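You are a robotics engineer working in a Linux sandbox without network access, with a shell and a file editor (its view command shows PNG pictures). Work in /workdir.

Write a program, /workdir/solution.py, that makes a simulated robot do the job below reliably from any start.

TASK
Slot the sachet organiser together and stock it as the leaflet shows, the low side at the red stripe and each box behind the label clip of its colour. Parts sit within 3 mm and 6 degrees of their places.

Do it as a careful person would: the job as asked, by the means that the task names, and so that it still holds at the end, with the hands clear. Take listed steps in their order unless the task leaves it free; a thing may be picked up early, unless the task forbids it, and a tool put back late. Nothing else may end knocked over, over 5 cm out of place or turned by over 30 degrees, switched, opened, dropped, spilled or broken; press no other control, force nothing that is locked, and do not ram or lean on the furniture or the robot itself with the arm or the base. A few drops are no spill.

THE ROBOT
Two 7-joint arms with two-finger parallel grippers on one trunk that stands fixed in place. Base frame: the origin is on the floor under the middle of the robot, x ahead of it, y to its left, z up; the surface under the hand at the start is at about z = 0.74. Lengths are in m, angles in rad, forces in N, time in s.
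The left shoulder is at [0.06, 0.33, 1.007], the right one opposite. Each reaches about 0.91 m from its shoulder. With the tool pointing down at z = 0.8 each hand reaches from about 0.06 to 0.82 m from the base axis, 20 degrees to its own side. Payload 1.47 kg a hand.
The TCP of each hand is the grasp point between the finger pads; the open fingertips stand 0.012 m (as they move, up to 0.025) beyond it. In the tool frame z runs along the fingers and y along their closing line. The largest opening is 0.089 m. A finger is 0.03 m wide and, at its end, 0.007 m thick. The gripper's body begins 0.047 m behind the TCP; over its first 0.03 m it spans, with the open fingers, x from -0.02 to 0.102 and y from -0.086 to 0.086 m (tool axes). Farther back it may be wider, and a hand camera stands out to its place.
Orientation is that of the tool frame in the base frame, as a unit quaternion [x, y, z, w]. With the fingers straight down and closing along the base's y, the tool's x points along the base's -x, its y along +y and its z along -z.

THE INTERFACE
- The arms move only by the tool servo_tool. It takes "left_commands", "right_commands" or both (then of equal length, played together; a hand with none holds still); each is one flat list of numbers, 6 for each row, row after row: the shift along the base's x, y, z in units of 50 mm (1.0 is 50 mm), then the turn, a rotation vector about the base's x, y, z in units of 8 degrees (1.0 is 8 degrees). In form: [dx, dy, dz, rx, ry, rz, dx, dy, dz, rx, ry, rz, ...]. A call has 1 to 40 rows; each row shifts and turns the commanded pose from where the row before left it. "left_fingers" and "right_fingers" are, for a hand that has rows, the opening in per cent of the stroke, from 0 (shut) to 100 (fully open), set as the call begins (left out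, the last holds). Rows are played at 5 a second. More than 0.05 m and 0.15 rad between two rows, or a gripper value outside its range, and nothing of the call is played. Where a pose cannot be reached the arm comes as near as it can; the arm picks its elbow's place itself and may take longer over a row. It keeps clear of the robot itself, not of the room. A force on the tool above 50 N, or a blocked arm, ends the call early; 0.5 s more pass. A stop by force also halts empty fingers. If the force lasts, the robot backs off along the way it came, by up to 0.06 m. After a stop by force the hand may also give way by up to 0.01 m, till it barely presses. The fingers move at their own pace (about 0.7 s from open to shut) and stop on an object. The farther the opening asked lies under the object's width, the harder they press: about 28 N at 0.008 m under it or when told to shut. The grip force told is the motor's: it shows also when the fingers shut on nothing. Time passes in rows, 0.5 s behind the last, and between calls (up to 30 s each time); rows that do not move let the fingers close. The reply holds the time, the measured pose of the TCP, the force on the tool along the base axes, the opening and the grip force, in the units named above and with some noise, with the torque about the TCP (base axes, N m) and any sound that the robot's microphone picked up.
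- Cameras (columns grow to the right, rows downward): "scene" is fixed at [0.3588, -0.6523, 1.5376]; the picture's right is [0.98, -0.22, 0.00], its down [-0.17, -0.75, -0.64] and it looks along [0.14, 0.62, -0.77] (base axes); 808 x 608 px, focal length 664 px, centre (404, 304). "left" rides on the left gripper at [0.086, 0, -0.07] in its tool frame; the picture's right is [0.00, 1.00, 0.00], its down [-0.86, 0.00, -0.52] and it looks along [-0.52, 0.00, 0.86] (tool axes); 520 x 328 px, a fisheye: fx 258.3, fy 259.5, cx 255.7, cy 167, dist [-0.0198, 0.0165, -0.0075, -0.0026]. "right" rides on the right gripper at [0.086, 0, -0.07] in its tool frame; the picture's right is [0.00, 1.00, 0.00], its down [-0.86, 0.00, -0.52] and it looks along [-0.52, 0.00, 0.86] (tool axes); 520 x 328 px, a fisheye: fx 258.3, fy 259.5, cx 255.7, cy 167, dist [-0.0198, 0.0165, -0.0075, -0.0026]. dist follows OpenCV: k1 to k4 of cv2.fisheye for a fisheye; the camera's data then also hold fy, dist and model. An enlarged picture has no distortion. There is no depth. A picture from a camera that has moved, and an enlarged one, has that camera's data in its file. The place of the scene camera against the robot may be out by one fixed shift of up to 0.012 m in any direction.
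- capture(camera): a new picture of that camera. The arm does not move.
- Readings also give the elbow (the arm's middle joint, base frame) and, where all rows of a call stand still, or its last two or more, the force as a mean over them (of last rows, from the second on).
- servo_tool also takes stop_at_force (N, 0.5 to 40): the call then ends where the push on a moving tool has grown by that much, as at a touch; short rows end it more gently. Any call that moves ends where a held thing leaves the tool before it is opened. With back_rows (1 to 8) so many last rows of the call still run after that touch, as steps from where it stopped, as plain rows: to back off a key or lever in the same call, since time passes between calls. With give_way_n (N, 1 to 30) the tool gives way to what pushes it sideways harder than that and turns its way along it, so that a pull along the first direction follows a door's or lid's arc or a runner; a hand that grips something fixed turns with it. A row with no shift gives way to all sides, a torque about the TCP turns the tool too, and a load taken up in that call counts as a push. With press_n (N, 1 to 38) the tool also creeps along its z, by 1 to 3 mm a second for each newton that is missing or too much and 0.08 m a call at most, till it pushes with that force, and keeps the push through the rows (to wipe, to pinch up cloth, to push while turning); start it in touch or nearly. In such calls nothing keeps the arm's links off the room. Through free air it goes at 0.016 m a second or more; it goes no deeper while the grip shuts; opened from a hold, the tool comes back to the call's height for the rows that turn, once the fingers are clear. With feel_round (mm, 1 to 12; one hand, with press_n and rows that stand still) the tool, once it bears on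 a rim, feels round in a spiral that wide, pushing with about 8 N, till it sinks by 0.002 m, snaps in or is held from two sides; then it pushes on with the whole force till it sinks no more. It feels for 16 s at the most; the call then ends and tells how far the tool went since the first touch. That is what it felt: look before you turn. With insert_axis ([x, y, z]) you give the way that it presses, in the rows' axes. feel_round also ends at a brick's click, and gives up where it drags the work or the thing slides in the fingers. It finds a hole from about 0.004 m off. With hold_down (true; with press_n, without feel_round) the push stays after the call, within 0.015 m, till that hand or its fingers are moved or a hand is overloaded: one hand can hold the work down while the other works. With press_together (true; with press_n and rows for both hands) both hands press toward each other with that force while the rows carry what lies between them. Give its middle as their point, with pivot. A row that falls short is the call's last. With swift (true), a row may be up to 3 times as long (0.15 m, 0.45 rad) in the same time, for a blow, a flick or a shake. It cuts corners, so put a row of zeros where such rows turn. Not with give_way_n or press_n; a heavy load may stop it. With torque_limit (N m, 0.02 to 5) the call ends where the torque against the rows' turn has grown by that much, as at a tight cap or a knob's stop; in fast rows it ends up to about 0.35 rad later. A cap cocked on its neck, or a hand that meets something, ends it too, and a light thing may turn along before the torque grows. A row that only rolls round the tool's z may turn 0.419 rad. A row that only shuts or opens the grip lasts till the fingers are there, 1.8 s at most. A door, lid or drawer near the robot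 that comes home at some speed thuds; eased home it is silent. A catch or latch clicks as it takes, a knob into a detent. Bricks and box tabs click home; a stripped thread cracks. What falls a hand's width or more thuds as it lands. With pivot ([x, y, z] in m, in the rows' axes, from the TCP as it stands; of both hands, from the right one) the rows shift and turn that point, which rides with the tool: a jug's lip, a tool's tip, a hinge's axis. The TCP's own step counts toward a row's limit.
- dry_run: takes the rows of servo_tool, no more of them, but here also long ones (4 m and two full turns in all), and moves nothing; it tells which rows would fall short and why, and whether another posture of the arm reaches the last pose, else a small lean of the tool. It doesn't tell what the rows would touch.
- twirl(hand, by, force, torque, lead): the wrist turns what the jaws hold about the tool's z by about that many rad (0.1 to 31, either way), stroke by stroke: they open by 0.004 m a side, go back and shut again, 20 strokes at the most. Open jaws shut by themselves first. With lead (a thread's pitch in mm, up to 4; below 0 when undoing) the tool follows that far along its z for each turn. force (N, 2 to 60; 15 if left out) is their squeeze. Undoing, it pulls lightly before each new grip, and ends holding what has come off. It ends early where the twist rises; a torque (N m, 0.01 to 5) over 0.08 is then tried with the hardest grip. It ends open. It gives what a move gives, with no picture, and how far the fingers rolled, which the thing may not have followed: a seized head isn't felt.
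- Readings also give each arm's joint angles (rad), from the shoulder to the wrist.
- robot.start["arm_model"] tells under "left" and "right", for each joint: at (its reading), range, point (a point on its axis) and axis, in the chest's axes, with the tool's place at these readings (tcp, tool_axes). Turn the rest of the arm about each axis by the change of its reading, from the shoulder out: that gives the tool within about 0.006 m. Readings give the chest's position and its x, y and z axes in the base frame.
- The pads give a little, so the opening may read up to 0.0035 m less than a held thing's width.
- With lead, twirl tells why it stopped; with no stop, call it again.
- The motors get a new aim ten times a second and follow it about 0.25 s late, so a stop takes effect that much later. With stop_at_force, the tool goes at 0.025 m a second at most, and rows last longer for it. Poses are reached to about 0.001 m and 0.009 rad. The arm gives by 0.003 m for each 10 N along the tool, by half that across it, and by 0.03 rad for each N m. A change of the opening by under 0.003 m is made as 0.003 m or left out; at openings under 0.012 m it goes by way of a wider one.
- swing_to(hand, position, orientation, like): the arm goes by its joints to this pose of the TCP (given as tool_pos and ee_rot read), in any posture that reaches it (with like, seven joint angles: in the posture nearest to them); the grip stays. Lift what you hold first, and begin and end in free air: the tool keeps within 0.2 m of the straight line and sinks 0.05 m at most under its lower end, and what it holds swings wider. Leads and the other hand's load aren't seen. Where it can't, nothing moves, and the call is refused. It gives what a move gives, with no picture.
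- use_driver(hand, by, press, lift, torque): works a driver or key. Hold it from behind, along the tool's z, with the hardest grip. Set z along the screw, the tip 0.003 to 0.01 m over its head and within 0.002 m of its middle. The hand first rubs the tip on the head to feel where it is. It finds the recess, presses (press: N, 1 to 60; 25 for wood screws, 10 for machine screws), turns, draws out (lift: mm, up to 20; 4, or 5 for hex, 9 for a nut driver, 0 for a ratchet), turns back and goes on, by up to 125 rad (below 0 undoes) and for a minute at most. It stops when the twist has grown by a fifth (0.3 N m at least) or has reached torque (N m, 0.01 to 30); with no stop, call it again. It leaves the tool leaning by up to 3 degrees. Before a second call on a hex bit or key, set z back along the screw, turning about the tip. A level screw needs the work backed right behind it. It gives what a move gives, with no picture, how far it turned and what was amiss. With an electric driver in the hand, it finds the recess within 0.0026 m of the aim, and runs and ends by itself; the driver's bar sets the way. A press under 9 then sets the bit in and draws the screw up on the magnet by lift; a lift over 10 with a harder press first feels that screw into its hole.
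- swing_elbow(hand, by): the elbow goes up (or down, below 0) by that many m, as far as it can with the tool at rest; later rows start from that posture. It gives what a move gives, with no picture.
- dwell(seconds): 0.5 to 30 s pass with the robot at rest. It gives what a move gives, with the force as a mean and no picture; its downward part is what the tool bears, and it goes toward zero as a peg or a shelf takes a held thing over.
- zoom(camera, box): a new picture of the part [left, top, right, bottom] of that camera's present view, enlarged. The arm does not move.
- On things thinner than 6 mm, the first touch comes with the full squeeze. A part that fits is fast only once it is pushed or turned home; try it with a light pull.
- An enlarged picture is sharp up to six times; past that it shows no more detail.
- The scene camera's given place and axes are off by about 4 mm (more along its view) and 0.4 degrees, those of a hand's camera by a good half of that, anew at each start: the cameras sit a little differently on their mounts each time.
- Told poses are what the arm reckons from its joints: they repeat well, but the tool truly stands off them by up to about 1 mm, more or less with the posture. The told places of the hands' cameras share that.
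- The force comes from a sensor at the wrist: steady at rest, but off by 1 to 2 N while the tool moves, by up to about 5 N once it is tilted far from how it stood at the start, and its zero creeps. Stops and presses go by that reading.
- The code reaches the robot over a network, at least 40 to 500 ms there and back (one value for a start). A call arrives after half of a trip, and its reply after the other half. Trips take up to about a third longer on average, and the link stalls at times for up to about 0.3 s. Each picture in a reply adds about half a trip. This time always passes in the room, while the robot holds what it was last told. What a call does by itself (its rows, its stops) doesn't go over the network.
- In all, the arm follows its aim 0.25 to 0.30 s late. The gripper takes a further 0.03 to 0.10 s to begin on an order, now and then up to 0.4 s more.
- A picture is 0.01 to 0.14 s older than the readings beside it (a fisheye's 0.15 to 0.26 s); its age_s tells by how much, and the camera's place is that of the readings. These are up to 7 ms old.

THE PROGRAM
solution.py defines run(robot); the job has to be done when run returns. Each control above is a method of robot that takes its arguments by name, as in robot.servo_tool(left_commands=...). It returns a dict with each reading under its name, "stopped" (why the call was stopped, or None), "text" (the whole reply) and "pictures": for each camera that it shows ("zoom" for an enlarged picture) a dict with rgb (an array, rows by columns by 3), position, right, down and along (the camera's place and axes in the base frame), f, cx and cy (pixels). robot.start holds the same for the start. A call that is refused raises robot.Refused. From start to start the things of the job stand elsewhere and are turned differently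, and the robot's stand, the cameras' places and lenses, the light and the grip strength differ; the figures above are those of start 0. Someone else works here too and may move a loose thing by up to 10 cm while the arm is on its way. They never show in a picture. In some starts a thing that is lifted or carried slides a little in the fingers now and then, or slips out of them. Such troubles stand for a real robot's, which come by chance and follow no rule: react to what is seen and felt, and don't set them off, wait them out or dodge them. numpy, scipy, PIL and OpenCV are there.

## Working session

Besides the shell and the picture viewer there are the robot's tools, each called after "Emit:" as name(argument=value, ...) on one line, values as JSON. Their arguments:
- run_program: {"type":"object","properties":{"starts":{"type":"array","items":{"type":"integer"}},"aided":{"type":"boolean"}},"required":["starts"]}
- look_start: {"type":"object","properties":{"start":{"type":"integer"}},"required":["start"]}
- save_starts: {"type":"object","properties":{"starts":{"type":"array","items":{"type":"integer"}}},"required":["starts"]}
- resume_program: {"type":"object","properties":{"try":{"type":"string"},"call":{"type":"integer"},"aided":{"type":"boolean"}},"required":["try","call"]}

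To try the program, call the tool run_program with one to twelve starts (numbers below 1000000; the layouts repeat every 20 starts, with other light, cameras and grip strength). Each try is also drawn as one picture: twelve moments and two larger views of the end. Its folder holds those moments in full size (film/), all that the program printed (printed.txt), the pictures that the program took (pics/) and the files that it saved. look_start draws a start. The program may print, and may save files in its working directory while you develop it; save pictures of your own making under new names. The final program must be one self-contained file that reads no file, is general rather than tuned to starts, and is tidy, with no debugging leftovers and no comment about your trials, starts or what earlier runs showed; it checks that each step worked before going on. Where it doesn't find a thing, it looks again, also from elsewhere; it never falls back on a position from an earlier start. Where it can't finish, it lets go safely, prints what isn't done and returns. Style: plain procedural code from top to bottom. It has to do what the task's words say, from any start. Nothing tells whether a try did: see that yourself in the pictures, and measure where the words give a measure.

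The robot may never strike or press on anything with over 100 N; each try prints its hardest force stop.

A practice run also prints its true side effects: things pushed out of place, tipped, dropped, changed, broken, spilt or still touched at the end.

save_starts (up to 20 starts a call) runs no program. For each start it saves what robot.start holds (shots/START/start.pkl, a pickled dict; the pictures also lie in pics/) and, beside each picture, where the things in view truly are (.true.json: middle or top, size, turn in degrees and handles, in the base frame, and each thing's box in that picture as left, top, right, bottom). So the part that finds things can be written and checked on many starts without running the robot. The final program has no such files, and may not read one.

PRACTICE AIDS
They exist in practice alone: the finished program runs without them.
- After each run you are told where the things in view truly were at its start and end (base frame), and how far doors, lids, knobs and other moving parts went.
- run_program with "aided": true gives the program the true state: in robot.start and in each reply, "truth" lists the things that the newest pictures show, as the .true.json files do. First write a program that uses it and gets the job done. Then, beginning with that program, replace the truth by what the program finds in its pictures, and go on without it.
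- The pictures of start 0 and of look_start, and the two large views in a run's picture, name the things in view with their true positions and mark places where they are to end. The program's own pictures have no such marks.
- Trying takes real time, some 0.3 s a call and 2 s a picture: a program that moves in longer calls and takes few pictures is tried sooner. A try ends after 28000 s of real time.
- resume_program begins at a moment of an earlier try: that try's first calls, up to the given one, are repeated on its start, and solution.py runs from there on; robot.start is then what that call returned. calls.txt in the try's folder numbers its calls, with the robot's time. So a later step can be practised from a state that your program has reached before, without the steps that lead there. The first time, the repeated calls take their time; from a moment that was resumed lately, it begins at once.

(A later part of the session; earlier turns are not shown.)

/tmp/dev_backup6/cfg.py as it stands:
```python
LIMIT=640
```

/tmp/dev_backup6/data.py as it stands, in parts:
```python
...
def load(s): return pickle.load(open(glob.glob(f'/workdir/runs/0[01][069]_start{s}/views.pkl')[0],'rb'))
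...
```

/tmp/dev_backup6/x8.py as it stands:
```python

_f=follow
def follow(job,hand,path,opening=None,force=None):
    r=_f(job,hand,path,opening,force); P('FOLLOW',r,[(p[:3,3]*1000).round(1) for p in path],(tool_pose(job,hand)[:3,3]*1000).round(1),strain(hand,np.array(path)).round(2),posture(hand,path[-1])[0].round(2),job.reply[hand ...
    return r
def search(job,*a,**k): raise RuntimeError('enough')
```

```bash
cd /workdir; cat dev/p3_plans.py; cat runs/036_start173/printed.txt | head -120
```

```text
# ---------------------------------------------------------------- choosing grips

# Grips from above: the top's height, the widths at turns of the jaws, places along the part
# and depths of the fingertips under the top, the best first.
TOP_GRIPS = {
    "wall": (wall_top(0), {0: 5}, (0, -25, 25, -40, 40), (34, 26, 18)),
    "low rail": (RAIL_HEIGHTS[0], {0: 5}, (0, -12, 12, -65, 65), (28, 20)),
    "medium rail": (RAIL_HEIGHTS[1], {0: 5}, (0, -12, 12, -65, 65), (28, 20)),
    "tall rail": (RAIL_HEIGHTS[2], {0: 5}, (0, -12, 12, -65, 65), (32, 24)),
    "header": (75, {0: 5}, (0, -20, 20, -50, 50), (32, 22)),
    "clip": (22, {0: 12, 90: 34}, (0, -8, 8), (18, 14, 10)),
    "short box": (75, {0: 40, 90: 56}, (0, -8, 8), (24, 18, 12, 8)),
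    "tall box": (112, {0: 40, 90: 56}, (0, -8, 8), (28, 22, 16, 12, 8)),
}

# For a fallen plate: places along it for a grip on its edges, and places (x, z) for a grip on its faces.
RAIL_RIM = [(-100, 25), (-70, 18), (0, 18), (70, 18), (100, 25)]
FALLEN_GRIPS = {
    "wall": ((0, -14, -28, -42), [(-52, 35), (-20, 18), (20, 18), (52, 28), (52, 70)]),
    "low rail": (range(-90, 91, 18), RAIL_RIM),
    "medium rail": (range(-90, 91, 18), RAIL_RIM),
    "tall rail": ((-12, 0, 12), RAIL_RIM + [(-100, 65), (100, 65)]),
    "header": ((-52, -15, 0, 15, 52), [(-52, 52), (52, 52)]),
}

# How far over its seat a part first meets the organiser.
ENTRY = {"wall": 8 * MM, "low rail": 50 * MM, "medium rail": 68 * MM, "tall rail": 86 * MM, "header": 30 * MM,
         "clip": 18 * MM, "short box": 72 * MM, "tall box": 90 * MM}
PLAY, LEAST_PLAY = 8 * MM, 2 * MM
MOST_TRIES = 10


def top_grips(kind):
    top, widths, places, depths = TOP_GRIPS[kind]
    for (yaw, width), x, depth, lean in product(widths.items(), places, depths, range(-40, 41, 10)):
        z = (wall_top(x) if kind == "wall" else top) - depth
        tip = turn(z=yaw * DEG) @ shift(x * MM, 0, z * MM) @ pointing_down(0, lean * DEG)
        yield tip, width, abs(x) / 15 + 2 * (depths[0] / depth - 1)


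def fallen_grips(kind):
    """Grips on the edges of a plate that lies flat, and from all sides on the faces of one that leans."""
    (across, rim), points = FALLEN_GRIPS[kind], MODELS[kind].points / MM
    for x, side in product(across, (-1, 1)):
        z = points[np.abs(points[:, 0] - x) < 15, 2]
        tip = shift(x * MM, -1.8 * side * MM, (z.min() + z.max()) / 2 * MM) @ turn(x=side * np.pi / 2)
        yield tip, np.ptp(z), 4 + abs(x) / 30 + max(np.ptp(z) - 73, 0) / 4
    for (x, z), lean in product(rim, range(0, 360, 30)):
        yield shift(x * MM, 0, z * MM) @ pointing_down(0, lean * DEG), 5, 6 + abs(x) / 20


def corner_grips(kind):
    """Grips from all round a block; with the slanting ones it can be tipped from one face to the next."""
    (height, widths), slants = TOP_GRIPS[kind][:2], np.array([0, 30, 45, 60, 90]) * DEG
    for (yaw, width), side, end, slant in product(widths.items(), (-1, 1), (-1, 1), slants):
        sides = np.array([widths[90 - yaw], height])
        x, z = np.maximum(16 * np.array([np.cos(slant), np.sin(slant)]) + 1, sides - 24) - sides / 2
        lean = -side * (slant if end > 0 else np.pi - slant)
        place = shift(side * x * MM, 0, (height / 2 + end * z) * MM)
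        yield turn(z=yaw * DEG) @ place @ pointing_down(0, lean), width, 5


@cache
def grips_for(kind):
    """Ways to hold a kind of part: the tool's pose in the part's frame, the width and a cost."""
    grips = []
    for tip, width, cost in [*top_grips(kind), *(fallen_grips if kind in PLATES else corner_grips)(kind)]:
        lowest_corner = tip[2, 3] - 16 * MM * abs(tip[2, 0])
        if kind in BOXES and tip[2, 2] < 0 and lowest_corner > (BOXES[kind][0] + 2) * MM:
            width -= 5  # The fingers meet only the sachets.
        for flip in (0, np.pi):
            pose = tip @ turn(z=flip) @ shift(z=-fingertip(width * MM))
            grip = SimpleNamespace(pose=pose, width=width * MM, opening=min(width * MM + 2 * PLAY, STROKE), cost=cost)
            if gap(points_of(pose, grip.opening), MODELS[kind].pieces) > MM:
                grips.append(grip)
    return grips


def points_of(tool, opening):
    return apply(tool, gripper_model(round(opening / MM)).points)


def gaps(points, solids):
    """About how far each point is from each of some convex solids."""
    faces = np.reshape(solids, (-1, 8, 4))
    return (faces[..., :3] @ points.T + faces[..., 3:]).max(1)


def gap(points, solids):
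    return gaps(points, solids).min(initial=1)


def gap_between(a, b):
    return min(gap(apply(one.pose, one.model.points), other.model.hulls @ inverse(other.pose))
               for one, other in ((a, b), (b, a)))


def neighbours(job, part, reach):
    """The parts within this reach of a part that aren't in a seat."""
    return [other for other in strays_of(job) + spare_parts(job)
            if other is not part and gap_between(other, part) < reach]


def crowding(room):
    return np.inf if room < 0.5 * MM else 4 * max(1 - room / (7 * MM), 0) ** 2


def efforts(hand, tools):
    """The cost of holding the tool in each of the poses, endless where it can't or its camera hangs too low."""
    load, lean = strain(hand, tools), np.arccos(np.clip(-tools[..., 2, 2], -1, 1))
    return np.where((load < 1) & (tools[..., 2, 0] > -0.6), 2 * load ** 2 + (lean / (35 * DEG)) ** 2, np.inf)


def obstacles(job, part, pose):
    """The other things round a pose, as solids that reach down to the table."""
    solids = [planes @ inverse(thing.pose) for thing in all_but(job, [part]) for planes in thing.model.hulls
              if distance(thing.pose, pose) < 0.35]
    return np.array([np.resize(planes[planes[:, 2] > -0.5], (8, 4)) for planes in solids])


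def room_for(tool, opening, solids):
    points = points_of(tool, opening)
    close = solids[gaps(points[::8], solids).min(1) < 0.03]
    return min(points[:, 2].min() + MM - TABLE, gap(points[points[:, 2] < TABLE + 0.16], close))


def grip_poses(kind):
    return np.array([grip.pose for grip in grips_for(kind)])


def shunned(part, pose, tools):
    """The cost of being turned like tools that have failed with the part near this pose."""
    return sum(5 * np.maximum(np.sum(tools[..., :3, :3] * miss[:3, :3], (-1, -2)) - 2, 0)
               for miss in part.misses if distance(miss, pose) < 0.15)


def costs_at(job, part, pose, lift=0.03, taking=True):
    """For each hand and grip, the cost of taking the part from a pose or of lowering it there by the lift."""
    grips, solids, tools = grips_for(part.kind), obstacles(job, part, pose), pose @ grip_poses(part.kind)
    costs = np.array([np.maximum(efforts(hand, tools), efforts(hand, shift(z=lift) @ tools)) for hand in HANDS])
    costs[:, (np.abs(tools[:, 2, 1]) > (0.95 if taking else 0.1)) | (tools[:, 2, 2] > -0.2)] = np.inf
    for i in np.flatnonzero(costs.min(0) < np.inf):
        crowded = crowding(room_for(tools[i], grips[i].opening, solids)) if taking else np.inf
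        if crowded > 4:
            crowded = 6 * taking + crowding(room_for(tools[i], grips[i].width + 2 * LEAST_PLAY, solids))
        costs[:, i] += grips[i].cost / 2 + crowded
    return costs + shunned(part, pose, tools)


def cheapest(costs):
    return np.unravel_index(np.argmin(costs), np.shape(costs))


def new_plan(part, cost, hand, grip, goal, way):
    return SimpleNamespace(part=part, cost=cost, hand=HANDS[hand], grip=grips_for(part.kind)[grip], goal=goal,
                           way=way, choice=(hand, grip))


def directly(job, part, takes, goals, puts):
    """One hand takes the part to one of the goals."""
    costs = takes + puts + np.array([[0.2 * (hand != job.hand)] for hand in HANDS])
    goal, hand, grip = cheapest(costs)
    return new_plan(part, costs.min(), hand, grip, goals[goal], "directly")


def free_places(job, part, stuck=None):
    """The three roomiest places on the table among the things, away from any stuck part, at eight headings."""
    middles = np.array([thing.pose[:2, 3] for thing in job.things.values() if thing.carrier not in HANDS])
    points = GRID[::4, ::4].reshape(-1, 2)
    points = points[np.all((points > middles.min(0)) & (points < np.minimum(middles.max(0), (0.62, 1))), 1)]
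    points = points[np.abs(points[:, 1]) < 0.45]
    others = np.concatenate([apply(thing.pose, thing.model.points) for thing in all_but(job, [part])])
    room = np.minimum(cKDTree(others[:, :2]).query(points)[0], 0.09) - 0.05 * np.abs(points[:, 1])
    if stuck:
        room[np.linalg.norm(points - middle_pose(stuck)[:2, 3], axis=1) < 0.25] = -1
    for _ in range(3):
        best = points[room.argmax()]
        room[np.linalg.norm(points - best, axis=1) < 0.15] = -1
        yield from (shift(*best, TABLE) @ turn(z=yaw * DEG) for yaw in range(0, 360, 45))


def table_costs(job, part, pose):
    """The costs of the grips on a part that rests on the table, with the room that it has there itself."""
    room = gap(apply(pose, part.model.points), obstacles(job, part, pose))
    return costs_at(job, part, pose) + crowding(room - 5 * MM)


def by_table(job, part, takes, puts, stuck=None):
    """A hand sets the part down where it can be taken better, and no less upright than it was."""
    poses, tippings, plans = grip_poses(part.kind), [], []
    for rest in rests(part.kind):
        slopes = (rest @ poses)[:, 2]
        handy = (slopes[:, 0] > -0.6) & (np.abs(slopes[:, 1]) < 0.1) & (slopes[:, 2] < -0.6)
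        tippings.append(np.where(handy, 1 - rest[2, 2], 2))
    for place, rest in product(free_places(job, part, stuck), rests(part.kind)):
        if rest[2, 2] > part.pose[2, 2] - 0.7:
            there = table_costs(job, part, place @ rest)
            lying = np.min(puts, (0, 2))[::-1, None] if part.kind in PLATES else 30 * np.min(tippings, 0)
            onward = there + (puts if rest[2, 2] > 0.9 else 30 * (1 - rest[2, 2]) + lying)
            cost = (takes + there).min() + min(onward.min(), 150)
            plans.append(new_plan(part, cost, *cheapest(takes + there), place @ rest, "by table"))
    return min(plans, key=lambda plan: plan.cost)


def by_hand(job, part, takes, goals, puts):
    """One hand takes the part and passes it to the other one, which takes it to one of the goals."""
    tips = [turn()] + [turn(*angle * DEG * axis) for angle in (-90, -45, 45, 90) for axis in np.eye(3)[:2]]
    meetings = np.array([shift(x, 0, skyline(job) + 0.16) @ turn(z=yaw * DEG) @ tip @ shift(*-middle_of(part.kind))
                         for x, yaw, tip in product((0.36, 0.46), range(0, 360, 30), tips)])
    tools = meetings[:, None] @ grip_poses(part.kind)
    wrists = tools[..., 1, 3] - 0.2 * tools[..., 1, 2]
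    there = [efforts(hand, tools) + np.where(wrists * SIDES[hand] > 0.02, 0, np.inf) for hand in HANDS]
    options = []
    for giver, a in np.argwhere(takes < np.inf):
        costs = takes[giver, a] + there[giver][:, [a]] + there[1 - giver] + puts[:, 1 - giver].min(0)
        options += [(cost, giver, a, b, costs[:, b].argmin()) for b, cost in enumerate(costs.min(0)) if cost < np.inf]
    for cost, giver, a, b, meeting in sorted(options):
        if side_by_side(part.kind, a, b):
            plan = new_plan(part, cost, giver, a, meetings[meeting], "by hand")
            plan.then = new_plan(part, cost, 1 - giver, b, goals[puts[:, 1 - giver, b].argmin()], "directly")
            return plan
    return new_plan(part, np.inf, 0, 0, None, "by hand")


@cache
def side_by_side(kind, a, b):
    """Whether two hands have room for each other with these two grips on a part."""
    first, second = (grips_for(kind)[i] for i in (a, b))
    if distance(first.pose @ shift(z=-0.2), second.pose @ shift(z=-0.2)) < 0.2:
        return False
    solids = gripper_model(round(first.opening / MM)).hulls @ inverse(first.pose)
    return gap(points_of(second.pose, second.opening), solids) > 0.015


def choose(job, part, board, goals):
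    """The best plan for bringing the part to one of the goals on a board; its cost is endless if there is none."""
    takes = costs_at(job, part, part.pose)
    puts = np.array([costs_at(job, part, goal, ENTRY[part.kind] + 5 * MM, False) for goal in goals])
    plan = directly(job, part, takes, goals, puts)
    if plan.cost > 12 and takes.min() < np.inf and puts.min() < np.inf:
        relay = by_hand(job, part, takes, goals, puts) if part.kind in PLATES else by_table(job, part, takes, puts)
        if relay.cost == np.inf and part.tries < MOST_TRIES:
            relay = by_table(job, part, takes, puts)
        relay.cost += 8
        plan = min(plan, relay, key=lambda option: option.cost)
    plan.board = job.things[board]
    return plan


def plan_for(job, name):
    """The best plan for filling a seat; of the walls, any will do, but one that is out of its rack goes first."""
    parts = [part for part in strays_of(job) + spare_parts(job) if part.kind == "wall"]
    plans = [choose(job, part, "base", goals_for(job, name))
             for part in ([job.things[name]] if name in job.things else parts)]
    return min(plans, key=lambda plan: (plan.cost == np.inf, plan.part.carrier in RACKS, plan.cost))


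def plan_away(job, part, stuck):
    """The best plan for getting a part out of the way: a plate off the base into its rack, else onto the table."""
    for rack, places in RACKS.items():
        for home in [job.things[rack].pose @ place for name, _, place in places if name == part.name]:
            plan = choose(job, part, rack, [home, home @ turn(z=np.pi)])
            if part.carrier == "base" and plan.cost < np.inf:
                return plan
    return by_table(job, part, costs_at(job, part, part.pose), np.zeros((1, 2, 1)), stuck)


def pushing_tools(points, way):
    """Poses of a shut hand with its fingertips just behind a part's points, and how far off its middle each is."""
    tools, lanes = [], []
    for lane, spin, lean in product((0, -12 * MM, 12 * MM), range(0, 360, 45), range(-40, 41, 20)):
        ahead = points[np.argsort(np.abs(np.cross(points - points.mean(0), way)[:, 2] - lane))[:len(points) // 12]]
        rear = ahead[ahead @ way < np.min(ahead @ way) + 4 * MM].mean(0)
        tool = pointing_down(np.arctan2(way[1], way[0]) + spin * DEG, lean * DEG)
        hand = points_of(tool, 0)
        tips = hand[hand[:, 2] < hand[:, 2].min() + 5 * MM]
        foot = np.r_[tips[:, :2].mean(0), tips[:, 2].min() + 1.5 * MM] + way * np.ptp(tips @ way) / 2
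        tools.append(shift(*rear - foot - 10 * MM * way) @ tool)
        lanes.append(abs(lane) / (4 * MM) + spin % 90 / 15)
    return np.array(tools), np.array(lanes)


def by_push(job, part):
    """A hand with shut fingers shoves a fallen part along to where it has more room, or is easier to reach."""
    points, solids = apply(part.pose, part.model.points), obstacles(job, part, part.pose)
    own, best = part.model.hulls @ inverse(part.pose), new_plan(part, np.inf, 0, 0, None, "by push")
    for bearing, length in product(np.arange(0, 360, 15) * DEG, (0.04, 0.08)):
        way = turn(z=heading(part.pose) + bearing)[:3, 0]
< truncated lines 291-330 >
... if (part := seated(job, name))])
0.14 0.0 0.77 0 0 s 0.72 j0 1.33 w [0.14 0.   1.02] every row is in reach
0.14 0.0 0.77 0 -30 s 0.36 j0 1.55 w [0.02 0.   0.98] right hand would fall short: row 1 (row 1: the arm would meet the robot's body; short by 0.018 m and 0.035 rad; no clear posture reaches the last pose from here; it does 
0.14 0.0 0.77 0 30 s 0.00 j0 1.10 w [0.26 0.   0.98] every row is in reach
0.14 0.0 0.77 90 30 s 0.13 j0 1.39 w [0.14 0.12 0.98] right hand would fall short: row 1 (row 1: the arm would meet the robot's body; short by 0.013 m and 0.017 rad; no clear posture reaches the last pose from here; it does 
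0.14 0.0 0.95 0 0 s 0.05 j0 1.33 w [0.14 0.   1.2 ] every row is in reach
0.14 0.0 0.95 0 -30 s 0.50 j0 1.65 w [0.02 0.   1.16] every row is in reach
0.14 0.0 0.95 0 30 s 0.00 j0 1.04 w [0.26 0.   1.16] every row is in reach
0.14 0.0 0.95 90 30 s 0.14 j0 1.40 w [0.14 0.12 1.16] every row is in reach
0.14 0.0 0.95 90 -30 s 0.68 j0 1.30 w [ 0.14 -0.12  1.16] every row is in reach
0.14 0.1 0.77 0 0 s 0.46 j0 1.39 w [0.14 0.1  1.02] every row is in reach
0.14 0.1 0.77 0 -30 s 0.38 j0 1.57 w [0.02 0.1  0.98] right hand would fall short: row 1 (row 1: the arm would meet the robot's body; short by 0.019 m and 0.035 rad; no clear posture reaches the last pose from here; it does 
0.14 0.1 0.77 0 30 s 0.00 j0 1.19 w [0.26 0.1  0.98] every row is in reach
0.14 0.1 0.77 90 30 s 0.18 j0 1.42 w [0.14 0.22 0.98] right hand would fall short: row 1 (row 1: the arm would meet the other arm; short by 0.049 m and 0.07 rad; no clear posture reaches the last pose from here; it does with
0.14 0.1 0.95 0 0 s 0.12 j0 1.39 w [0.14 0.1  1.2 ] every row is in reach
0.14 0.1 0.95 0 -30 s 0.47 j0 1.63 w [0.02 0.1  1.16] every row is in reach
0.14 0.1 0.95 0 30 s 0.00 j0 1.15 w [0.26 0.1  1.16] every row is in reach
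0.14 0.1 0.95 90 30 s 0.18 j0 1.43 w [0.14 0.22 1.16] right hand would fall short: row 1 (row 1: the arm would meet the other arm; short by 0.028 m and 0.052 rad; no clear posture reaches the last pose from here; it does wit
0.14 0.1 0.95 90 -30 s 0.90 j0 1.39 w [ 0.14 -0.02  1.16] every row is in reach
0.14 0.2 0.77 0 0 s 0.17 j0 1.42 w [0.14 0.2  1.02] right hand would fall short: row 1 (row 1: the arm would meet the other arm; short by 0.033 m and 0.017 rad; no clear posture reaches the last pose from here; it does wit
0.14 0.2 0.77 0 -30 s 0.41 j0 1.59 w [0.02 0.2  0.98] right hand would fall short: row 1 (row 1: the arm would meet the robot's body; short by 0.02 m and 0.035 rad; no clear posture reaches the last pose from here; it does w
0.14 0.2 0.77 0 30 s 0.00 j0 1.25 w [0.26 0.2  0.98] every row is in reach
0.14 0.2 0.77 90 30 s 0.21 j0 1.45 w [0.14 0.32 0.98] right hand would fall short: row 1 (row 1: the arm would meet the other arm; short by 0.097 m and 0.14 rad; no clear posture reaches the last pose from here; it does with
0.14 0.2 0.95 0 0 s 0.17 j0 1.42 w [0.14 0.2  1.2 ] right hand would fall short: row 1 (row 1: the arm would meet the other arm; short by 0.079 m and 0.052 rad; no clear posture reaches the last pose from here)
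0.14 0.2 0.95 0 -30 s 0.46 j0 1.62 w [0.02 0.2  1.16] right hand would fall short: row 1 (row 1: the arm would meet the other arm; short by 0.092 m and 0.14 rad; no clear posture reaches the last pose from here)
0.14 0.2 0.95 0 30 s 0.00 j0 1.22 w [0.26 0.2  1.16] right hand would fall short: row 1 (row 1: the arm would meet the other arm; short by 0.059 m and 0.087 rad; no clear posture reaches the last pose from here)
0.14 0.2 0.95 90 30 s 0.68 j0 1.45 w [0.14 0.32 1.16] right hand would fall short: row 1 (row 1: the arm would meet the other arm; short by 0.093 m and 0.14 rad; no clear posture reaches the last pose from here)
0.14 0.2 0.95 90 -30 s 0.94 j0 1.42 w [0.14 0.08 1.16] every row is in reach
0.14 0.3 0.77 0 0 s 0.21 j0 1.44 w [0.14 0.3  1.02] right hand would fall short: row 1 (row 1: the arm would meet the other arm; short by 0.111 m and 0.07 rad; no clear posture reaches the last pose from here)
0.14 0.3 0.77 0 -30 s 0.43 j0 1.60 w [0.02 0.3  0.98] right hand would fall short: row 1 (row 1: the arm would meet the other arm; short by 0.177 m and 0.209 rad; no clear posture reaches the last pose from here)
0.14 0.3 0.77 0 30 s 0.16 j0 1.28 w [0.26 0.3  0.98] right hand would fall short: row 1 (row 1: the arm would meet the robot's body; short by 0.05 m and 0.052 rad; no clear posture reaches the last pose from here)
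0.14 0.3 0.95 0 0 s 0.21 j0 1.44 w [0.14 0.3  1.2 ] right hand would fall short: row 1 (row 1: the arm would meet the other arm; short by 0.141 m and 0.087 rad; no clear posture reaches the last pose from here)
0.14 0.3 0.95 0 -30 s 0.46 j0 1.62 w [0.02 0.3  1.16] right hand would fall short: row 1 (row 1: the arm would meet the other arm; short by 0.16 m and 0.192 rad; no clear posture reaches the last pose from here)
0.14 0.3 0.95 0 30 s 0.50 j0 1.26 w [0.26 0.3  1.16] right hand would fall short: row 1 (row 1: the arm would meet the other arm; short by 0.105 m and 0.14 rad; no clear posture reaches the last pose from here)
0.14 0.3 0.95 90 -30 s 0.75 j0 1.44 w [0.14 0.18 1.16] right hand would fall short: row 1 (row 1: the arm would meet the other arm; short by 0.132 m and 0.175 rad; no clear posture reaches the last pose from here)
0.14 0.4 0.95 90 -30 s 0.35 j0 1.45 w [0.14 0.28 1.16] right hand would fall short: row 1 (row 1: the arm would meet the other arm; short by 0.134 m and 0.14 rad; no clear posture reaches the last pose from here)
0.2 0.0 0.77 0 0 s 0.68 j0 1.17 w [0.2  0.   1.02] every row is in reach
0.2 0.0 0.77 0 -30 s 0.31 j0 1.35 w [0.08 0.   0.98] right hand would fall short: row 1 (row 1: the arm would meet the robot's body; short by 0.005 m and 0.0 rad; no clear posture reaches the last pose from here; it does wi
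0.2 0.0 0.77 0 30 s 0.00 j0 0.95 w [0.32 0.   0.98] every row is in reach
0.2 0.0 0.77 90 30 s 0.00 j0 1.26 w [0.2  0.12 0.98] every row is in reach
0.2 0.0 0.95 0 0 s 0.00 j0 1.17 w [0.2 0.  1.2] every row is in reach
0.2 0.0 0.95 0 -30 s 0.21 j0 1.45 w [0.08 0.   1.16] every row is in reach
0.2 0.0 0.95 0 30 s 0.00 j0 0.91 w [0.32 0.   1.16] every row is in reach
0.2 0.0 0.95 90 30 s 0.00 j0 1.27 w [0.2  0.12 1.16] every row is in reach
0.2 0.0 0.95 90 -30 s 0.39 j0 1.10 w [ 0.2  -0.12  1.16] every row is in reach
0.2 0.1 0.77 0 0 s 0.42 j0 1.26 w [0.2  0.1  1.02] every row is in reach
0.2 0.1 0.77 0 -30 s 0.17 j0 1.42 w [0.08 0.1  0.98] right hand would fall short: row 1 (row 1: the arm would meet the robot's body; short by 0.004 m and 0.0 rad; no clear posture reaches the last pose from here; it does wi
0.2 0.1 0.77 0 30 s 0.00 j0 1.07 w [0.32 0.1  0.98] every row is in reach
0.2 0.1 0.77 90 30 s 0.03 j0 1.32 w [0.2  0.22 0.98] right hand would fall short: row 1 (row 1: the arm would meet the other arm; short by 0.004 m and 0.0 rad; no clear posture reaches the last pose from here; it does with 
0.2 0.1 0.95 0 0 s 0.00 j0 1.26 w [0.2 0.1 1.2] every row is in reach
0.2 0.1 0.95 0 -30 s 0.25 j0 1.48 w [0.08 0.1  1.16] every row is in reach
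0.2 0.1 0.95 0 30 s 0.00 j0 1.03 w [0.32 0.1  1.16] every row is in reach
0.2 0.1 0.95 90 30 s 0.04 j0 1.32 w [0.2  0.22 1.16] every row is in reach
0.2 0.1 0.95 90 -30 s 0.78 j0 1.24 w [ 0.2  -0.02  1.16] every row is in reach
0.2 0.2 0.77 0 0 s 0.03 j0 1.31 w [0.2  0.2  1.02] every row is in reach
0.2 0.2 0.77 0 -30 s 0.24 j0 1.46 w [0.08 0.2  0.98] right hand would fall short: row 1 (row 1: the arm would meet the other arm; short by 0.006 m and 0.0 rad; no clear posture reaches the last pose from here; it does with 
0.2 0.2 0.77 0 30 s 0.00 j0 1.14 w [0.32 0.2  0.98] every row is in reach
0.2 0.2 0.77 90 30 s 0.35 j0 1.36 w [0.2  0.32 0.98] right hand would fall short: row 1 (row 1: the arm would meet the other arm; short by 0.034 m and 0.052 rad; no clear posture reaches the last pose from here; it does wit
0.2 0.2 0.95 0 0 s 0.02 j0 1.31 w [0.2 0.2 1.2] right hand would fall short: row 1 (row 1: the arm would meet the other arm; short by 0.037 m and 0.035 rad; no clear posture reaches the last pose from here; it does wit
0.2 0.2 0.95 0 -30 s 0.29 j0 1.50 w [0.08 0.2  1.16] right hand would fall short: row 1 (row 1: the arm would meet the other arm; short by 0.051 m and 0.087 rad; no clear posture reaches the last pose from here; it does wit
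0.2 0.2 0.95 0 30 s 0.00 j0 1.12 w [0.32 0.2  1.16] right hand would fall short: row 1 (row 1: the arm would meet the other arm; short by 0.004 m and 0.0 rad; no clear posture reaches the last pose from here; it does with 
0.2 0.2 0.95 90 30 s 0.82 j0 1.36 w [0.2  0.32 1.16] right hand would fall short: row 1 (row 1: the arm would meet the other arm; short by 0.049 m and 0.07 rad; no clear posture reaches the last pose from here)
0.2 0.2 0.95 90 -30 s 0.83 j0 1.30 w [0.2  0.08 1.16] right hand would fall short: row 1 (row 1: the arm would meet the other arm; short by 0.006 m and 0.017 rad; no clear posture reaches the last pose from here; it does wit
0.2 0.3 0.77 0 0 s 0.07 j0 1.35 w [0.2  0.3  1.02] right hand would fall short: row 1 (row 1: the arm would meet the other arm; short by 0.04 m and 0.035 rad; no clear posture reaches the last pose from here; it does with
0.2 0.3 0.77 0 -30 s 0.28 j0 1.50 w [0.08 0.3  0.98] right hand would fall short: row 1 (row 1: the arm would meet the other arm; short by 0.14 m and 0.192 rad; no clear posture reaches the last pose from here)
0.2 0.3 0.77 0 30 s 0.48 j0 1.19 w [0.32 0.3  0.98] every row is in reach
0.2 0.3 0.95 0 0 s 0.32 j0 1.35 w [0.2 0.3 1.2] right hand would fall short: row 1 (row 1: the arm would meet the other arm; short by 0.065 m and 0.052 rad; no clear posture reaches the last pose from here)
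0.2 0.3 0.95 0 -30 s 0.32 j0 1.52 w [0.08 0.3  1.16] right hand would fall short: row 1 (row 1: the arm would meet the other arm; short by 0.103 m and 0.157 rad; no clear posture reaches the last pose from here)
0.2 0.3 0.95 0 30 s 0.82 j0 1.17 w [0.32 0.3  1.16] right hand would fall short: row 1 (row 1: the arm would meet the other arm; short by 0.015 m and 0.017 rad; no clear posture reaches the last pose from here)
0.2 0.3 0.95 90 -30 s 0.65 j0 1.34 w [0.2  0.18 1.16] right hand would fall short: row 1 (row 1: the arm would meet the other arm; short by 0.072 m and 0.105 rad; no clear posture reaches the last pose from here)
0.2 0.4 0.95 90 -30 s 0.25 j0 1.36 w [0.2  0.28 1.16] right hand would fall short: row 1 (row 1: the arm would meet the other arm; short by 0.054 m and 0.052 rad; no clear posture reaches the last pose from here; it does wit
0.26 0.0 0.77 0 0 s 0.62 j0 1.03 w [0.26 0.   1.02] every row is in reach
0.26 0.0 0.77 0 -30 s 0.48 j0 1.16 w [0.14 0.   0.98] every row is in reach
0.26 0.0 0.77 0 30 s 0.00 j0 0.84 w [0.38 0.   0.98] every row is in reach
0.26 0.0 0.77 90 30 s 0.00 j0 1.14 w [0.26 0.12 0.98] every row is in reach
0.26 0.0 0.95 0 0 s 0.00 j0 1.03 w [0.26 0.   1.2 ] every row is in reach
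0.26 0.0 0.95 0 -30 s 0.00 j0 1.26 w [0.14 0.   1.16] every row is in reach
0.26 0.0 0.95 0 30 s 0.00 j0 0.80 w [0.38 0.   1.16] every row is in reach
0.26 0.0 0.95 90 30 s 0.00 j0 1.16 w [0.26 0.12 1.16] every row is in reach
0.26 0.0 0.95 90 -30 s 0.29 j0 0.92 w [ 0.26 -0.12  1.16] every row is in reach
0.26 0.1 0.77 0 0 s 0.34 j0 1.14 w [0.26 0.1  1.02] every row is in reach
0.26 0.1 0.77 0 -30 s 0.26 j0 1.27 w [0.14 0.1  0.98] every row is in reach
0.26 0.1 0.77 0 30 s 0.00 j0 0.96 w [0.38 0.1  0.98] every row is in reach
0.26 0.1 0.77 90 30 s 0.00 j0 1.22 w [0.26 0.22 0.98] every row is in reach
0.26 0.1 0.95 0 0 s 0.00 j0 1.14 w [0.26 0.1  1.2 ] every row is in reach
0.26 0.1 0.95 0 -30 s 0.05 j0 1.33 w [0.14 0.1  1.16] every row is in reach
0.26 0.1 0.95 0 30 s 0.00 j0 0.93 w [0.38 0.1  1.16] every row is in reach
0.26 0.1 0.95 90 30 s 0.00 j0 1.23 w [0.26 0.22 1.16] every row is in reach
0.26 0.1 0.95 90 -30 s 0.62 j0 1.09 w [ 0.26 -0.02  1.16] every row is in reach
0.26 0.2 0.77 0 0 s 0.00 j0 1.21 w [0.26 0.2  1.02] every row is in reach
0.26 0.2 0.77 0 -30 s 0.07 j0 1.35 w [0.14 0.2  0.98] right hand would fall short: row 1 (row 1: the arm would meet the other arm; short by 0.023 m and 0.035 rad; no clear posture reaches the last pose from here; it does wit
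0.26 0.2 0.77 0 30 s 0.00 j0 1.04 w [0.38 0.2  0.98] every row is in reach
0.26 0.2 0.77 90 30 s 0.58 j0 1.27 w [0.26 0.32 0.98] every row is in reach
0.26 0.2 0.95 0 0 s 0.00 j0 1.21 w [0.26 0.2  1.2 ] every row is in reach
0.26 0.2 0.95 0 -30 s 0.12 j0 1.38 w [0.14 0.2  1.16] right hand would fall short: row 1 (row 1: the arm would meet the other arm; short by 0.013 m and 0.017 rad; no clear posture reaches the last pose from here; it does wit
0.26 0.2 0.95 0 30 s 0.00 j0 1.03 w [0.38 0.2  1.16] every row is in reach
0.26 0.2 0.95 90 30 s 1.03 j0 1.28 w [0.26 0.32 1.16] every row is in reach
0.26 0.2 0.95 90 -30 s 0.67 j0 1.18 w [0.26 0.08 1.16] every row is in reach
0.26 0.3 0.77 0 0 s 0.08 j0 1.26 w [0.26 0.3  1.02] every row is in reach
0.26 0.3 0.77 0 -30 s 0.15 j0 1.40 w [0.14 0.3  0.98] right hand would fall short: row 1 (row 1: the arm would meet the other arm; short by 0.094 m and 0.14 rad; no clear posture reaches the last pose from here; it does with
0.26 0.3 0.77 0 30 s 0.87 j0 1.10 w [0.38 0.3  0.98] every row is in reach
0.26 0.3 0.95 0 0 s 0.55 j0 1.26 w [0.26 0.3  1.2 ] every row is in reach
0.26 0.3 0.95 0 -30 s 0.18 j0 1.43 w [0.14 0.3  1.16] right hand would fall short: row 1 (row 1: the arm would meet the other arm; short by 0.044 m and 0.07 rad; no clear posture reaches the last pose from here; it does with
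0.26 0.3 0.95 90 -30 s 0.51 j0 1.24 w [0.26 0.18 1.16] every row is in reach
0.26 0.4 0.77 90 -30 s 0.90 j0 1.30 w [0.26 0.28 0.98] every row is in reach
0.26 0.4 0.95 90 -30 s 0.10 j0 1.27 w [0.26 0.28 1.16] every row is in reach
0.32 0.0 0.77 0 0 s 0.52 j0 0.90 w [0.32 0.   1.02] every row is in reach
0.32 0.0 0.77 0 -30 s 0.63 j0 0.99 w [0.2  0.   0.98] every row is in reach
0.32 0.0 0.77 0 30 s 0.00 j0 0.74 w [0.44 0.   0.98] every row is in reach
0.32 0.0 0.77 90 30 s 0.00 j0 1.03 w [0.32 0.12 0.98] every row is in reach
0.32 0.0 0.77 90 -30 s 0.95 j0 0.89 w [ 0.32 -0.12  0.98] every row is in reach
0.32 0.0 0.95 0 0 s 0.00 j0 0.90 w [0.32 0.   1.2 ] every row is in reach
0.32 0.0 0.95 0 -30 s 0.00 j0 1.09 w [0.2  0.   1.16] every row is in reach
0.32 0.0 0.95 0 30 s 0.00 j0 0.71 w [0.44 0.   1.16] every row is in reach
0.32 0.0 0.95 90 30 s 0.00 j0 1.05 w [0.32 0.12 1.16] every row is in reach
0.32 0.0 0.95 90 -30 s 0.17 j0 0.78 w [ 0.32 -0.12  1.16] every row is in reach
0.32 0.1 0.77 0 0 s 0.23 j0 1.03 w [0.32 0.1  1.02] every row is in reach
0.32 0.1 0.77 0 -30 s 0.38 j0 1.14 w [0.2  0.1  0.98] every row is in reach
0.32 0.1 0.77 0 30 s 0.00 j0 0.87 w [0.44 0.1  0.98] every row is in reach
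0.32 0.1 0.77 90 30 s 0.00 j0 1.13 w [0.32 0.22 0.98] every row is in reach
0.32 0.1 0.95 0 0 s 0.00 j0 1.03 w [0.32 0.1  1.2 ] every row is in reach
```

```bash
cd /workdir; sed -n 285,330p dev/p3_plans.py; cat dev/x8.py; cat dev/t_plan.py; ls runs/036_start173; cat dev/cfg.py
```

```text
def by_push(job, part):
    """A hand with shut fingers shoves a fallen part along to where it has more room, or is easier to reach."""
    points, solids = apply(part.pose, part.model.points), obstacles(job, part, part.pose)
    own, best = part.model.hulls @ inverse(part.pose), new_plan(part, np.inf, 0, 0, None, "by push")
    for bearing, length in product(np.arange(0, 360, 15) * DEG, (0.04, 0.08)):
        way = turn(z=heading(part.pose) + bearing)[:3, 0]
        slides = np.array([shift(*way * t) for t in np.linspace(0, length, 9)])
        rooms, goal = [gap(apply(slide, points), solids) for slide in slides], slides[-1] @ part.pose
        x, y, _ = apply(slides[-1], points.mean(0))
        if min(rooms) < min(rooms[0], 0) - 2 * MM or (x - 0.5) * way[0] > 0.2 * abs(way[0]) + 1e-3:
            continue
        tools, costs = pushing_tools(points, way)
        paths = np.array([shift(z=0.04), *slides, shift(*way * (length + 10 * MM))])[:, None] @ tools
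        costs = (costs + [efforts(hand, paths[[0, 1, -1]]).max(0) for hand in HANDS] + 3 * shunned(part, goal, tools)
                 + min(costs_at(job, part, goal).min(), 25) - 100 * min(rooms[-1], 0.05)
                 + 60 * np.hypot(x - 0.5, 0.35 * y) + 4 * abs(np.sin(2 * bearing)))
        for hand, i in np.argwhere(costs < best.cost):
            if costs[hand, i] < best.cost and gap(points_of(tools[i], 0), own) > 2 * MM:
                cost = costs[hand, i] + crowding(min(room_for(pose, 0, solids) for pose in paths[:, i])) / 2
                if cost < best.cost:
                    best = new_plan(part, cost, hand, 0, goal, "by push")
                    best.path = paths[:, i]
    return best


def room_making(job, stuck, undo):
    """Plans for freeing a part: the parts round it go first where that helps, else a shove does."""
    blockers = sorted(neighbours(job, stuck, 0.08) + undo, key=lambda part: gap_between(part, stuck))
    plans = [plan for part in blockers if (plan := plan_away(job, part, stuck)).cost < np.inf]
    left = all_but(job, [plan.part for plan in plans] + (load_of(job, "base") if undo else []))
    if costs_at(SimpleNamespace(things=dict(enumerate(left))), stuck, stuck.pose).min() < np.inf:
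        yield from plans
    if stuck.carrier not in RACKS and stuck.tries < MOST_TRIES:
        yield by_push(job, stuck)
    yield from plans


def next_plans(job, step):
    """Plans for the next move, the most wanted first: to fill the hardest seat, or else to make room for that."""
    plans = sorted((plan_for(job, name) for name in open_seats(job, step)), key=lambda plan: -plan.cost)
    strays = strays_of(job)
    yield from (plan for plan in plans if not strays or any(plan.part is stray for stray in strays))
    yield from (plan_away(job, stray, stray) for stray in strays)
    last = max((i for i, names in enumerate(STEPS) if len(open_seats(job, names)) < len(names)), default=-1)
    undo = STEPS[last] if last > (-1 if strays else STEPS.index(step)) else []
    yield from room_making(job, (strays or [plans[0].part])[0], [part for name in undo if (part := seated(job, name))])

def run(robot):
    job = SimpleNamespace(robot=robot, reply=robot.start, things=all_things(), hand="left", aims={}, casts={}, mounts={})
    job.aims = {hand: tool_pose(job, hand) for hand in HANDS}
    park(job,'left')
    hand='right'; start=shift(0.5,0.0,0.95)@pointing_down(0.6); swing(job,hand,start)
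    import pickle; out=[]
    for x,y,z,(ly,lean) in product((0.14,0.2,0.26,0.32,0.4),(0.0,0.1,0.2,0.3,0.4),(0.77,0.95),((0,0),(0,-30),(0,30),(90,30),(90,-30))):
        goal=shift(x,y,z)@turn(z=ly*DEG)@turn(y=lean*DEG)@turn(z=-ly*DEG)@pointing_down(0.9)
        s=strain(hand,goal)
        if s>1.05: continue
        row=np.r_[(goal[:3,3]-start[:3,3])/0.05,Rotation.from_matrix(goal[:3,:3]@start[:3,:3].T).as_rotvec()/(8*DEG)]
        r=robot.dry_run(right_commands=row.tolist()); t=' | '.join(l for l in r['text'].split('\n') if not l.startswith(('left_','right_','chest','time')))
        w=goal[:3,3]-WRIST_TO_TCP*goal[:3,2]
        out.append((goal,t)); print(x,y,z,ly,lean,'s %.2f'%s,'j0 %.2f'%posture(hand,goal)[0][0],'w',w.round(2),t[:170])
    pickle.dump(out,open('probe.pkl','wb'))
import json,glob,time,pickle,os,sys
exec(''.join(open(f'/workdir/dev/{p}.py').read() for p in ('p1_shapes','p2_arms','p3_plans','p4_vision','truth')))
def layout(st):
    for s in (st+40,st+20,st):
        if os.path.exists(f'/tmp/lay{s}.pkl'):
            try:
                L=pickle.load(open(f'/tmp/lay{s}.pkl','rb'))[0]
                T={n:new_thing(n,k,p,c) for n,(k,p,c) in L.items()}
                if len(T)==23 and all(abs(t.pose[0,3])<2 for t in T.values()): return T,'found'
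            except Exception as e: pass
    for f in glob.glob(f'shots/{st}/pics/*scene.true.json'):
        d=json.load(open(f)); d=d if isinstance(d,list) else d.get('things',d)
    T=things_from_truth(d); add_racks(T)
    for n,k,p in (('blue clip','clip',(0.33,0.1)),('yellow clip','clip',(0.33,-0.1)),('blue box','tall box',(0.4,0.55)),('yellow box','tall box',(0.35,-0.3))):
        T[n]=SimpleNamespace(name=n,kind=k,pose=shift(*p,0.74)@turn(z=st))
    return {n:new_thing(n,t.kind,t.pose) for n,t in T.items()},'truth'
if __name__=='__main__':
  for st in [int(x) for x in sys.argv[1:]] or range(20):
    T,how=layout(st)
    job=SimpleNamespace(things=T,hand='right',filled={}); out=[]; t0=time.time(); B=T['base'].pose
    for step in STEPS:
        todo=list(step)
        while todo:
            plans={}
            for name in todo:
                part=T[name.replace('slot','wall')]; g=B@SEATS[name]
                plans[name]=choose(job,part,'base',[g] if part.kind=='wall' else [g,g@turn(z=np.pi)])
            name=max(plans,key=lambda n:plans[n].cost); b=plans[name]; todo.remove(name); b.part.pose=B@SEATS[name]
            if b.cost==np.inf: out.append(name+':NONE')
            else:
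                job.hand=b.hand
                if b.cost>7: out.append('%s:%.0f%s'%(name,b.cost,'' if b.way=='directly' else '/'+b.way))
    print(st,how,'(%.3f %.3f %.0f)'%(B[0,3],B[1,3],heading(B)/DEG),'%.1fs'%(time.time()-t0),' '.join(out),flush=True)
calls.txt
film
film.png
pics
printed.txt
probe.pkl
solution.py
NDROP=(0,0,2,1,2); STOPAT=99; LIMIT=1900
```

```bash
cd /workdir; cat > /tmp/pr.py <<'EOF'
import pickle, numpy as np, runpy, os
os.environ['OMP_NUM_THREADS']='1'
import subprocess
src=''.join(open('dev/'+f).read() for f in ['p1_shapes.py','p2_arms.py'])
g={}; exec(src,g)
P=pickle.load(open('runs/036_start173/probe.pkl','rb'))
print(len(P))
sh=g['SHOULDERS']['left']
rows=[]
for goal,text in P:
    ok='every row' in text
    why='ok' if ok else 'other' if 'other arm' in text else 'body' if 'body' in text else text[:100]
    t=goal[:3,3]; w=t-0.2468*goal[:3,2]
    pts=t[None]-np.linspace(0,0.2468,5)[:,None]*goal[:3,2]
    d=np.linalg.norm((pts-sh)[:,:2],axis=1)
    rows.append((why,d.min(),np.hypot(*(w-sh)[:2]),np.hypot(*(t-sh)[:2]),w,t,float(g['strain']('right',goal))))
for r in sorted(rows,key=lambda r:r[1]):
    if r[1]<0.27 and r[1]>0.15 or r[0] not in('ok','other'): print(r[0],np.round(r[1:4],3),r[4].round(2),r[5].round(2),round(r[6],2))
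EOF
python3 /tmp/pr.py
```

```text
173
body [0.085 0.206 0.085] [0.26 0.3  0.98] [0.14 0.3  0.77] 0.16
body [0.131 0.137 0.153] [0.02 0.2  0.98] [0.14 0.2  0.77] 0.41
other [0.151 0.151 0.239] [0.14 0.2  0.98] [0.26 0.2  0.77] 0.07
other [0.151 0.151 0.239] [0.14 0.2  1.16] [0.26 0.2  0.95] 0.12
other [0.153 0.153 0.153] [0.14 0.2  1.02] [0.14 0.2  0.77] 0.17
other [0.153 0.153 0.153] [0.14 0.2  1.2 ] [0.14 0.2  0.95] 0.17
ok [0.153 0.241 0.153] [0.26 0.2  0.98] [0.14 0.2  0.77] 0.0
other [0.153 0.241 0.153] [0.26 0.2  1.16] [0.14 0.2  0.95] 0.0
ok [0.153 0.266 0.153] [0.14 0.08 1.16] [0.14 0.2  0.95] 0.94
other [0.176 0.176 0.269] [0.2  0.22 0.98] [0.2  0.1  0.77] 0.03
ok [0.176 0.176 0.269] [0.2  0.22 1.16] [0.2  0.1  0.95] 0.04
ok [0.189 0.189 0.291] [0.2  0.2  0.98] [0.32 0.2  0.77] 0.06
ok [0.189 0.189 0.291] [0.2  0.2  1.16] [0.32 0.2  0.95] 0.0
ok [0.191 0.191 0.191] [0.2  0.2  1.02] [0.2  0.2  0.77] 0.03
other [0.191 0.191 0.191] [0.2 0.2 1.2] [0.2  0.2  0.95] 0.02
ok [0.191 0.294 0.191] [0.32 0.2  0.98] [0.2  0.2  0.77] 0.0
other [0.191 0.294 0.191] [0.32 0.2  1.16] [0.2  0.2  0.95] 0.0
other [0.191 0.29  0.191] [0.2  0.08 1.16] [0.2  0.2  0.95] 0.83
ok [0.2   0.2   0.239] [0.26 0.32 0.98] [0.26 0.2  0.77] 0.58
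ok [0.2   0.2   0.239] [0.26 0.32 1.16] [0.26 0.2  0.95] 1.03
ok [0.2   0.207 0.212] [0.26 0.28 0.98] [0.26 0.4  0.77] 0.9
ok [0.2   0.207 0.212] [0.26 0.28 1.16] [0.26 0.4  0.95] 0.1
ok [0.202 0.202 0.202] [0.26 0.3  1.02] [0.26 0.3  0.77] 0.08
ok [0.202 0.325 0.202] [0.38 0.3  0.98] [0.26 0.3  0.77] 0.87
ok [0.202 0.202 0.202] [0.26 0.3  1.2 ] [0.26 0.3  0.95] 0.55
ok [0.202 0.252 0.202] [0.26 0.18 1.16] [0.26 0.3  0.95] 0.51
ok [0.219 0.219 0.341] [0.28 0.3  0.98] [0.4  0.3  0.77] 0.26
ok [0.219 0.219 0.341] [0.28 0.3  1.16] [0.4  0.3  0.95] 0.48
body [0.222 0.222 0.34 ] [0.14 0.12 0.98] [0.14 0.   0.77] 0.13
ok [0.222 0.222 0.34 ] [0.14 0.12 1.16] [0.14 0.   0.95] 0.14
ok [0.227 0.227 0.305] [0.26 0.22 0.98] [0.26 0.1  0.77] 0.0
ok [0.227 0.227 0.305] [0.26 0.22 1.16] [0.26 0.1  0.95] 0.0
body [0.23  0.234 0.244] [0.02 0.1  0.98] [0.14 0.1  0.77] 0.38
ok [0.23  0.234 0.244] [0.02 0.1  1.16] [0.14 0.1  0.95] 0.47
body [0.231 0.231 0.269] [0.08 0.1  0.98] [0.2  0.1  0.77] 0.17
ok [0.231 0.231 0.269] [0.08 0.1  1.16] [0.2  0.1  0.95] 0.25
ok [0.239 0.239 0.239] [0.26 0.2  1.02] [0.26 0.2  0.77] 0.0
ok [0.239 0.349 0.239] [0.38 0.2  0.98] [0.26 0.2  0.77] 0.0
ok [0.239 0.239 0.239] [0.26 0.2  1.2 ] [0.26 0.2  0.95] 0.0
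ok [0.239 0.349 0.239] [0.38 0.2  1.16] [0.26 0.2  0.95] 0.0
ok [0.239 0.323 0.239] [0.26 0.08 1.16] [0.26 0.2  0.95] 0.67
ok [0.242 0.242 0.305] [0.14 0.1  0.98] [0.26 0.1  0.77] 0.26
ok [0.242 0.242 0.305] [0.14 0.1  1.16] [0.26 0.1  0.95] 0.05
ok [0.244 0.244 0.244] [0.14 0.1  1.02] [0.14 0.1  0.77] 0.46
ok [0.244 0.244 0.244] [0.14 0.1  1.2 ] [0.14 0.1  0.95] 0.12
ok [0.244 0.307 0.244] [0.26 0.1  0.98] [0.14 0.1  0.77] 0.0
ok [0.244 0.307 0.244] [0.26 0.1  1.16] [0.14 0.1  0.95] 0.0
ok [0.244 0.362 0.244] [ 0.14 -0.02  1.16] [0.14 0.1  0.95] 0.9
ok [0.25  0.25  0.358] [0.2  0.12 0.98] [0.2  0.   0.77] 0.0
ok [0.25  0.25  0.358] [0.2  0.12 1.16] [0.2  0.   0.95] 0.0
ok [0.253 0.253 0.364] [0.28 0.2  0.98] [0.4  0.2  0.77] 0.15
ok [0.253 0.253 0.364] [0.28 0.2  1.16] [0.4  0.2  0.95] 0.0
ok [0.26  0.26  0.291] [0.32 0.32 0.98] [0.32 0.2  0.77] 0.88
ok [0.26  0.265 0.269] [0.32 0.28 0.98] [0.32 0.4  0.77] 0.66
ok [0.26  0.265 0.269] [0.32 0.28 1.16] [0.32 0.4  0.95] 0.4
ok [0.262 0.262 0.262] [0.32 0.3  1.02] [0.32 0.3  0.77] 0.4
ok [0.262 0.262 0.262] [0.32 0.3  1.2 ] [0.32 0.3  0.95] 0.85
ok [0.262 0.302 0.262] [0.32 0.18 1.16] [0.32 0.3  0.95] 0.33
ok [0.268 0.268 0.347] [0.2  0.1  0.98] [0.32 0.1  0.77] 0.38
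ok [0.268 0.268 0.347] [0.2  0.1  1.16] [0.32 0.1  0.95] 0.0
ok [0.269 0.269 0.269] [0.2  0.1  1.02] [0.2  0.1  0.77] 0.42
ok [0.269 0.269 0.269] [0.2 0.1 1.2] [0.2  0.1  0.95] 0.0
ok [0.269 0.35  0.269] [0.32 0.1  0.98] [0.2  0.1  0.77] 0.0
ok [0.269 0.35  0.269] [0.32 0.1  1.16] [0.2  0.1  0.95] 0.0
ok [0.269 0.38  0.269] [ 0.2  -0.02  1.16] [0.2  0.1  0.95] 0.78
body [0.33  0.333 0.34 ] [0.02 0.   0.98] [0.14 0.   0.77] 0.36
body [0.33  0.33  0.358] [0.08 0.   0.98] [0.2  0.   0.77] 0.31
```

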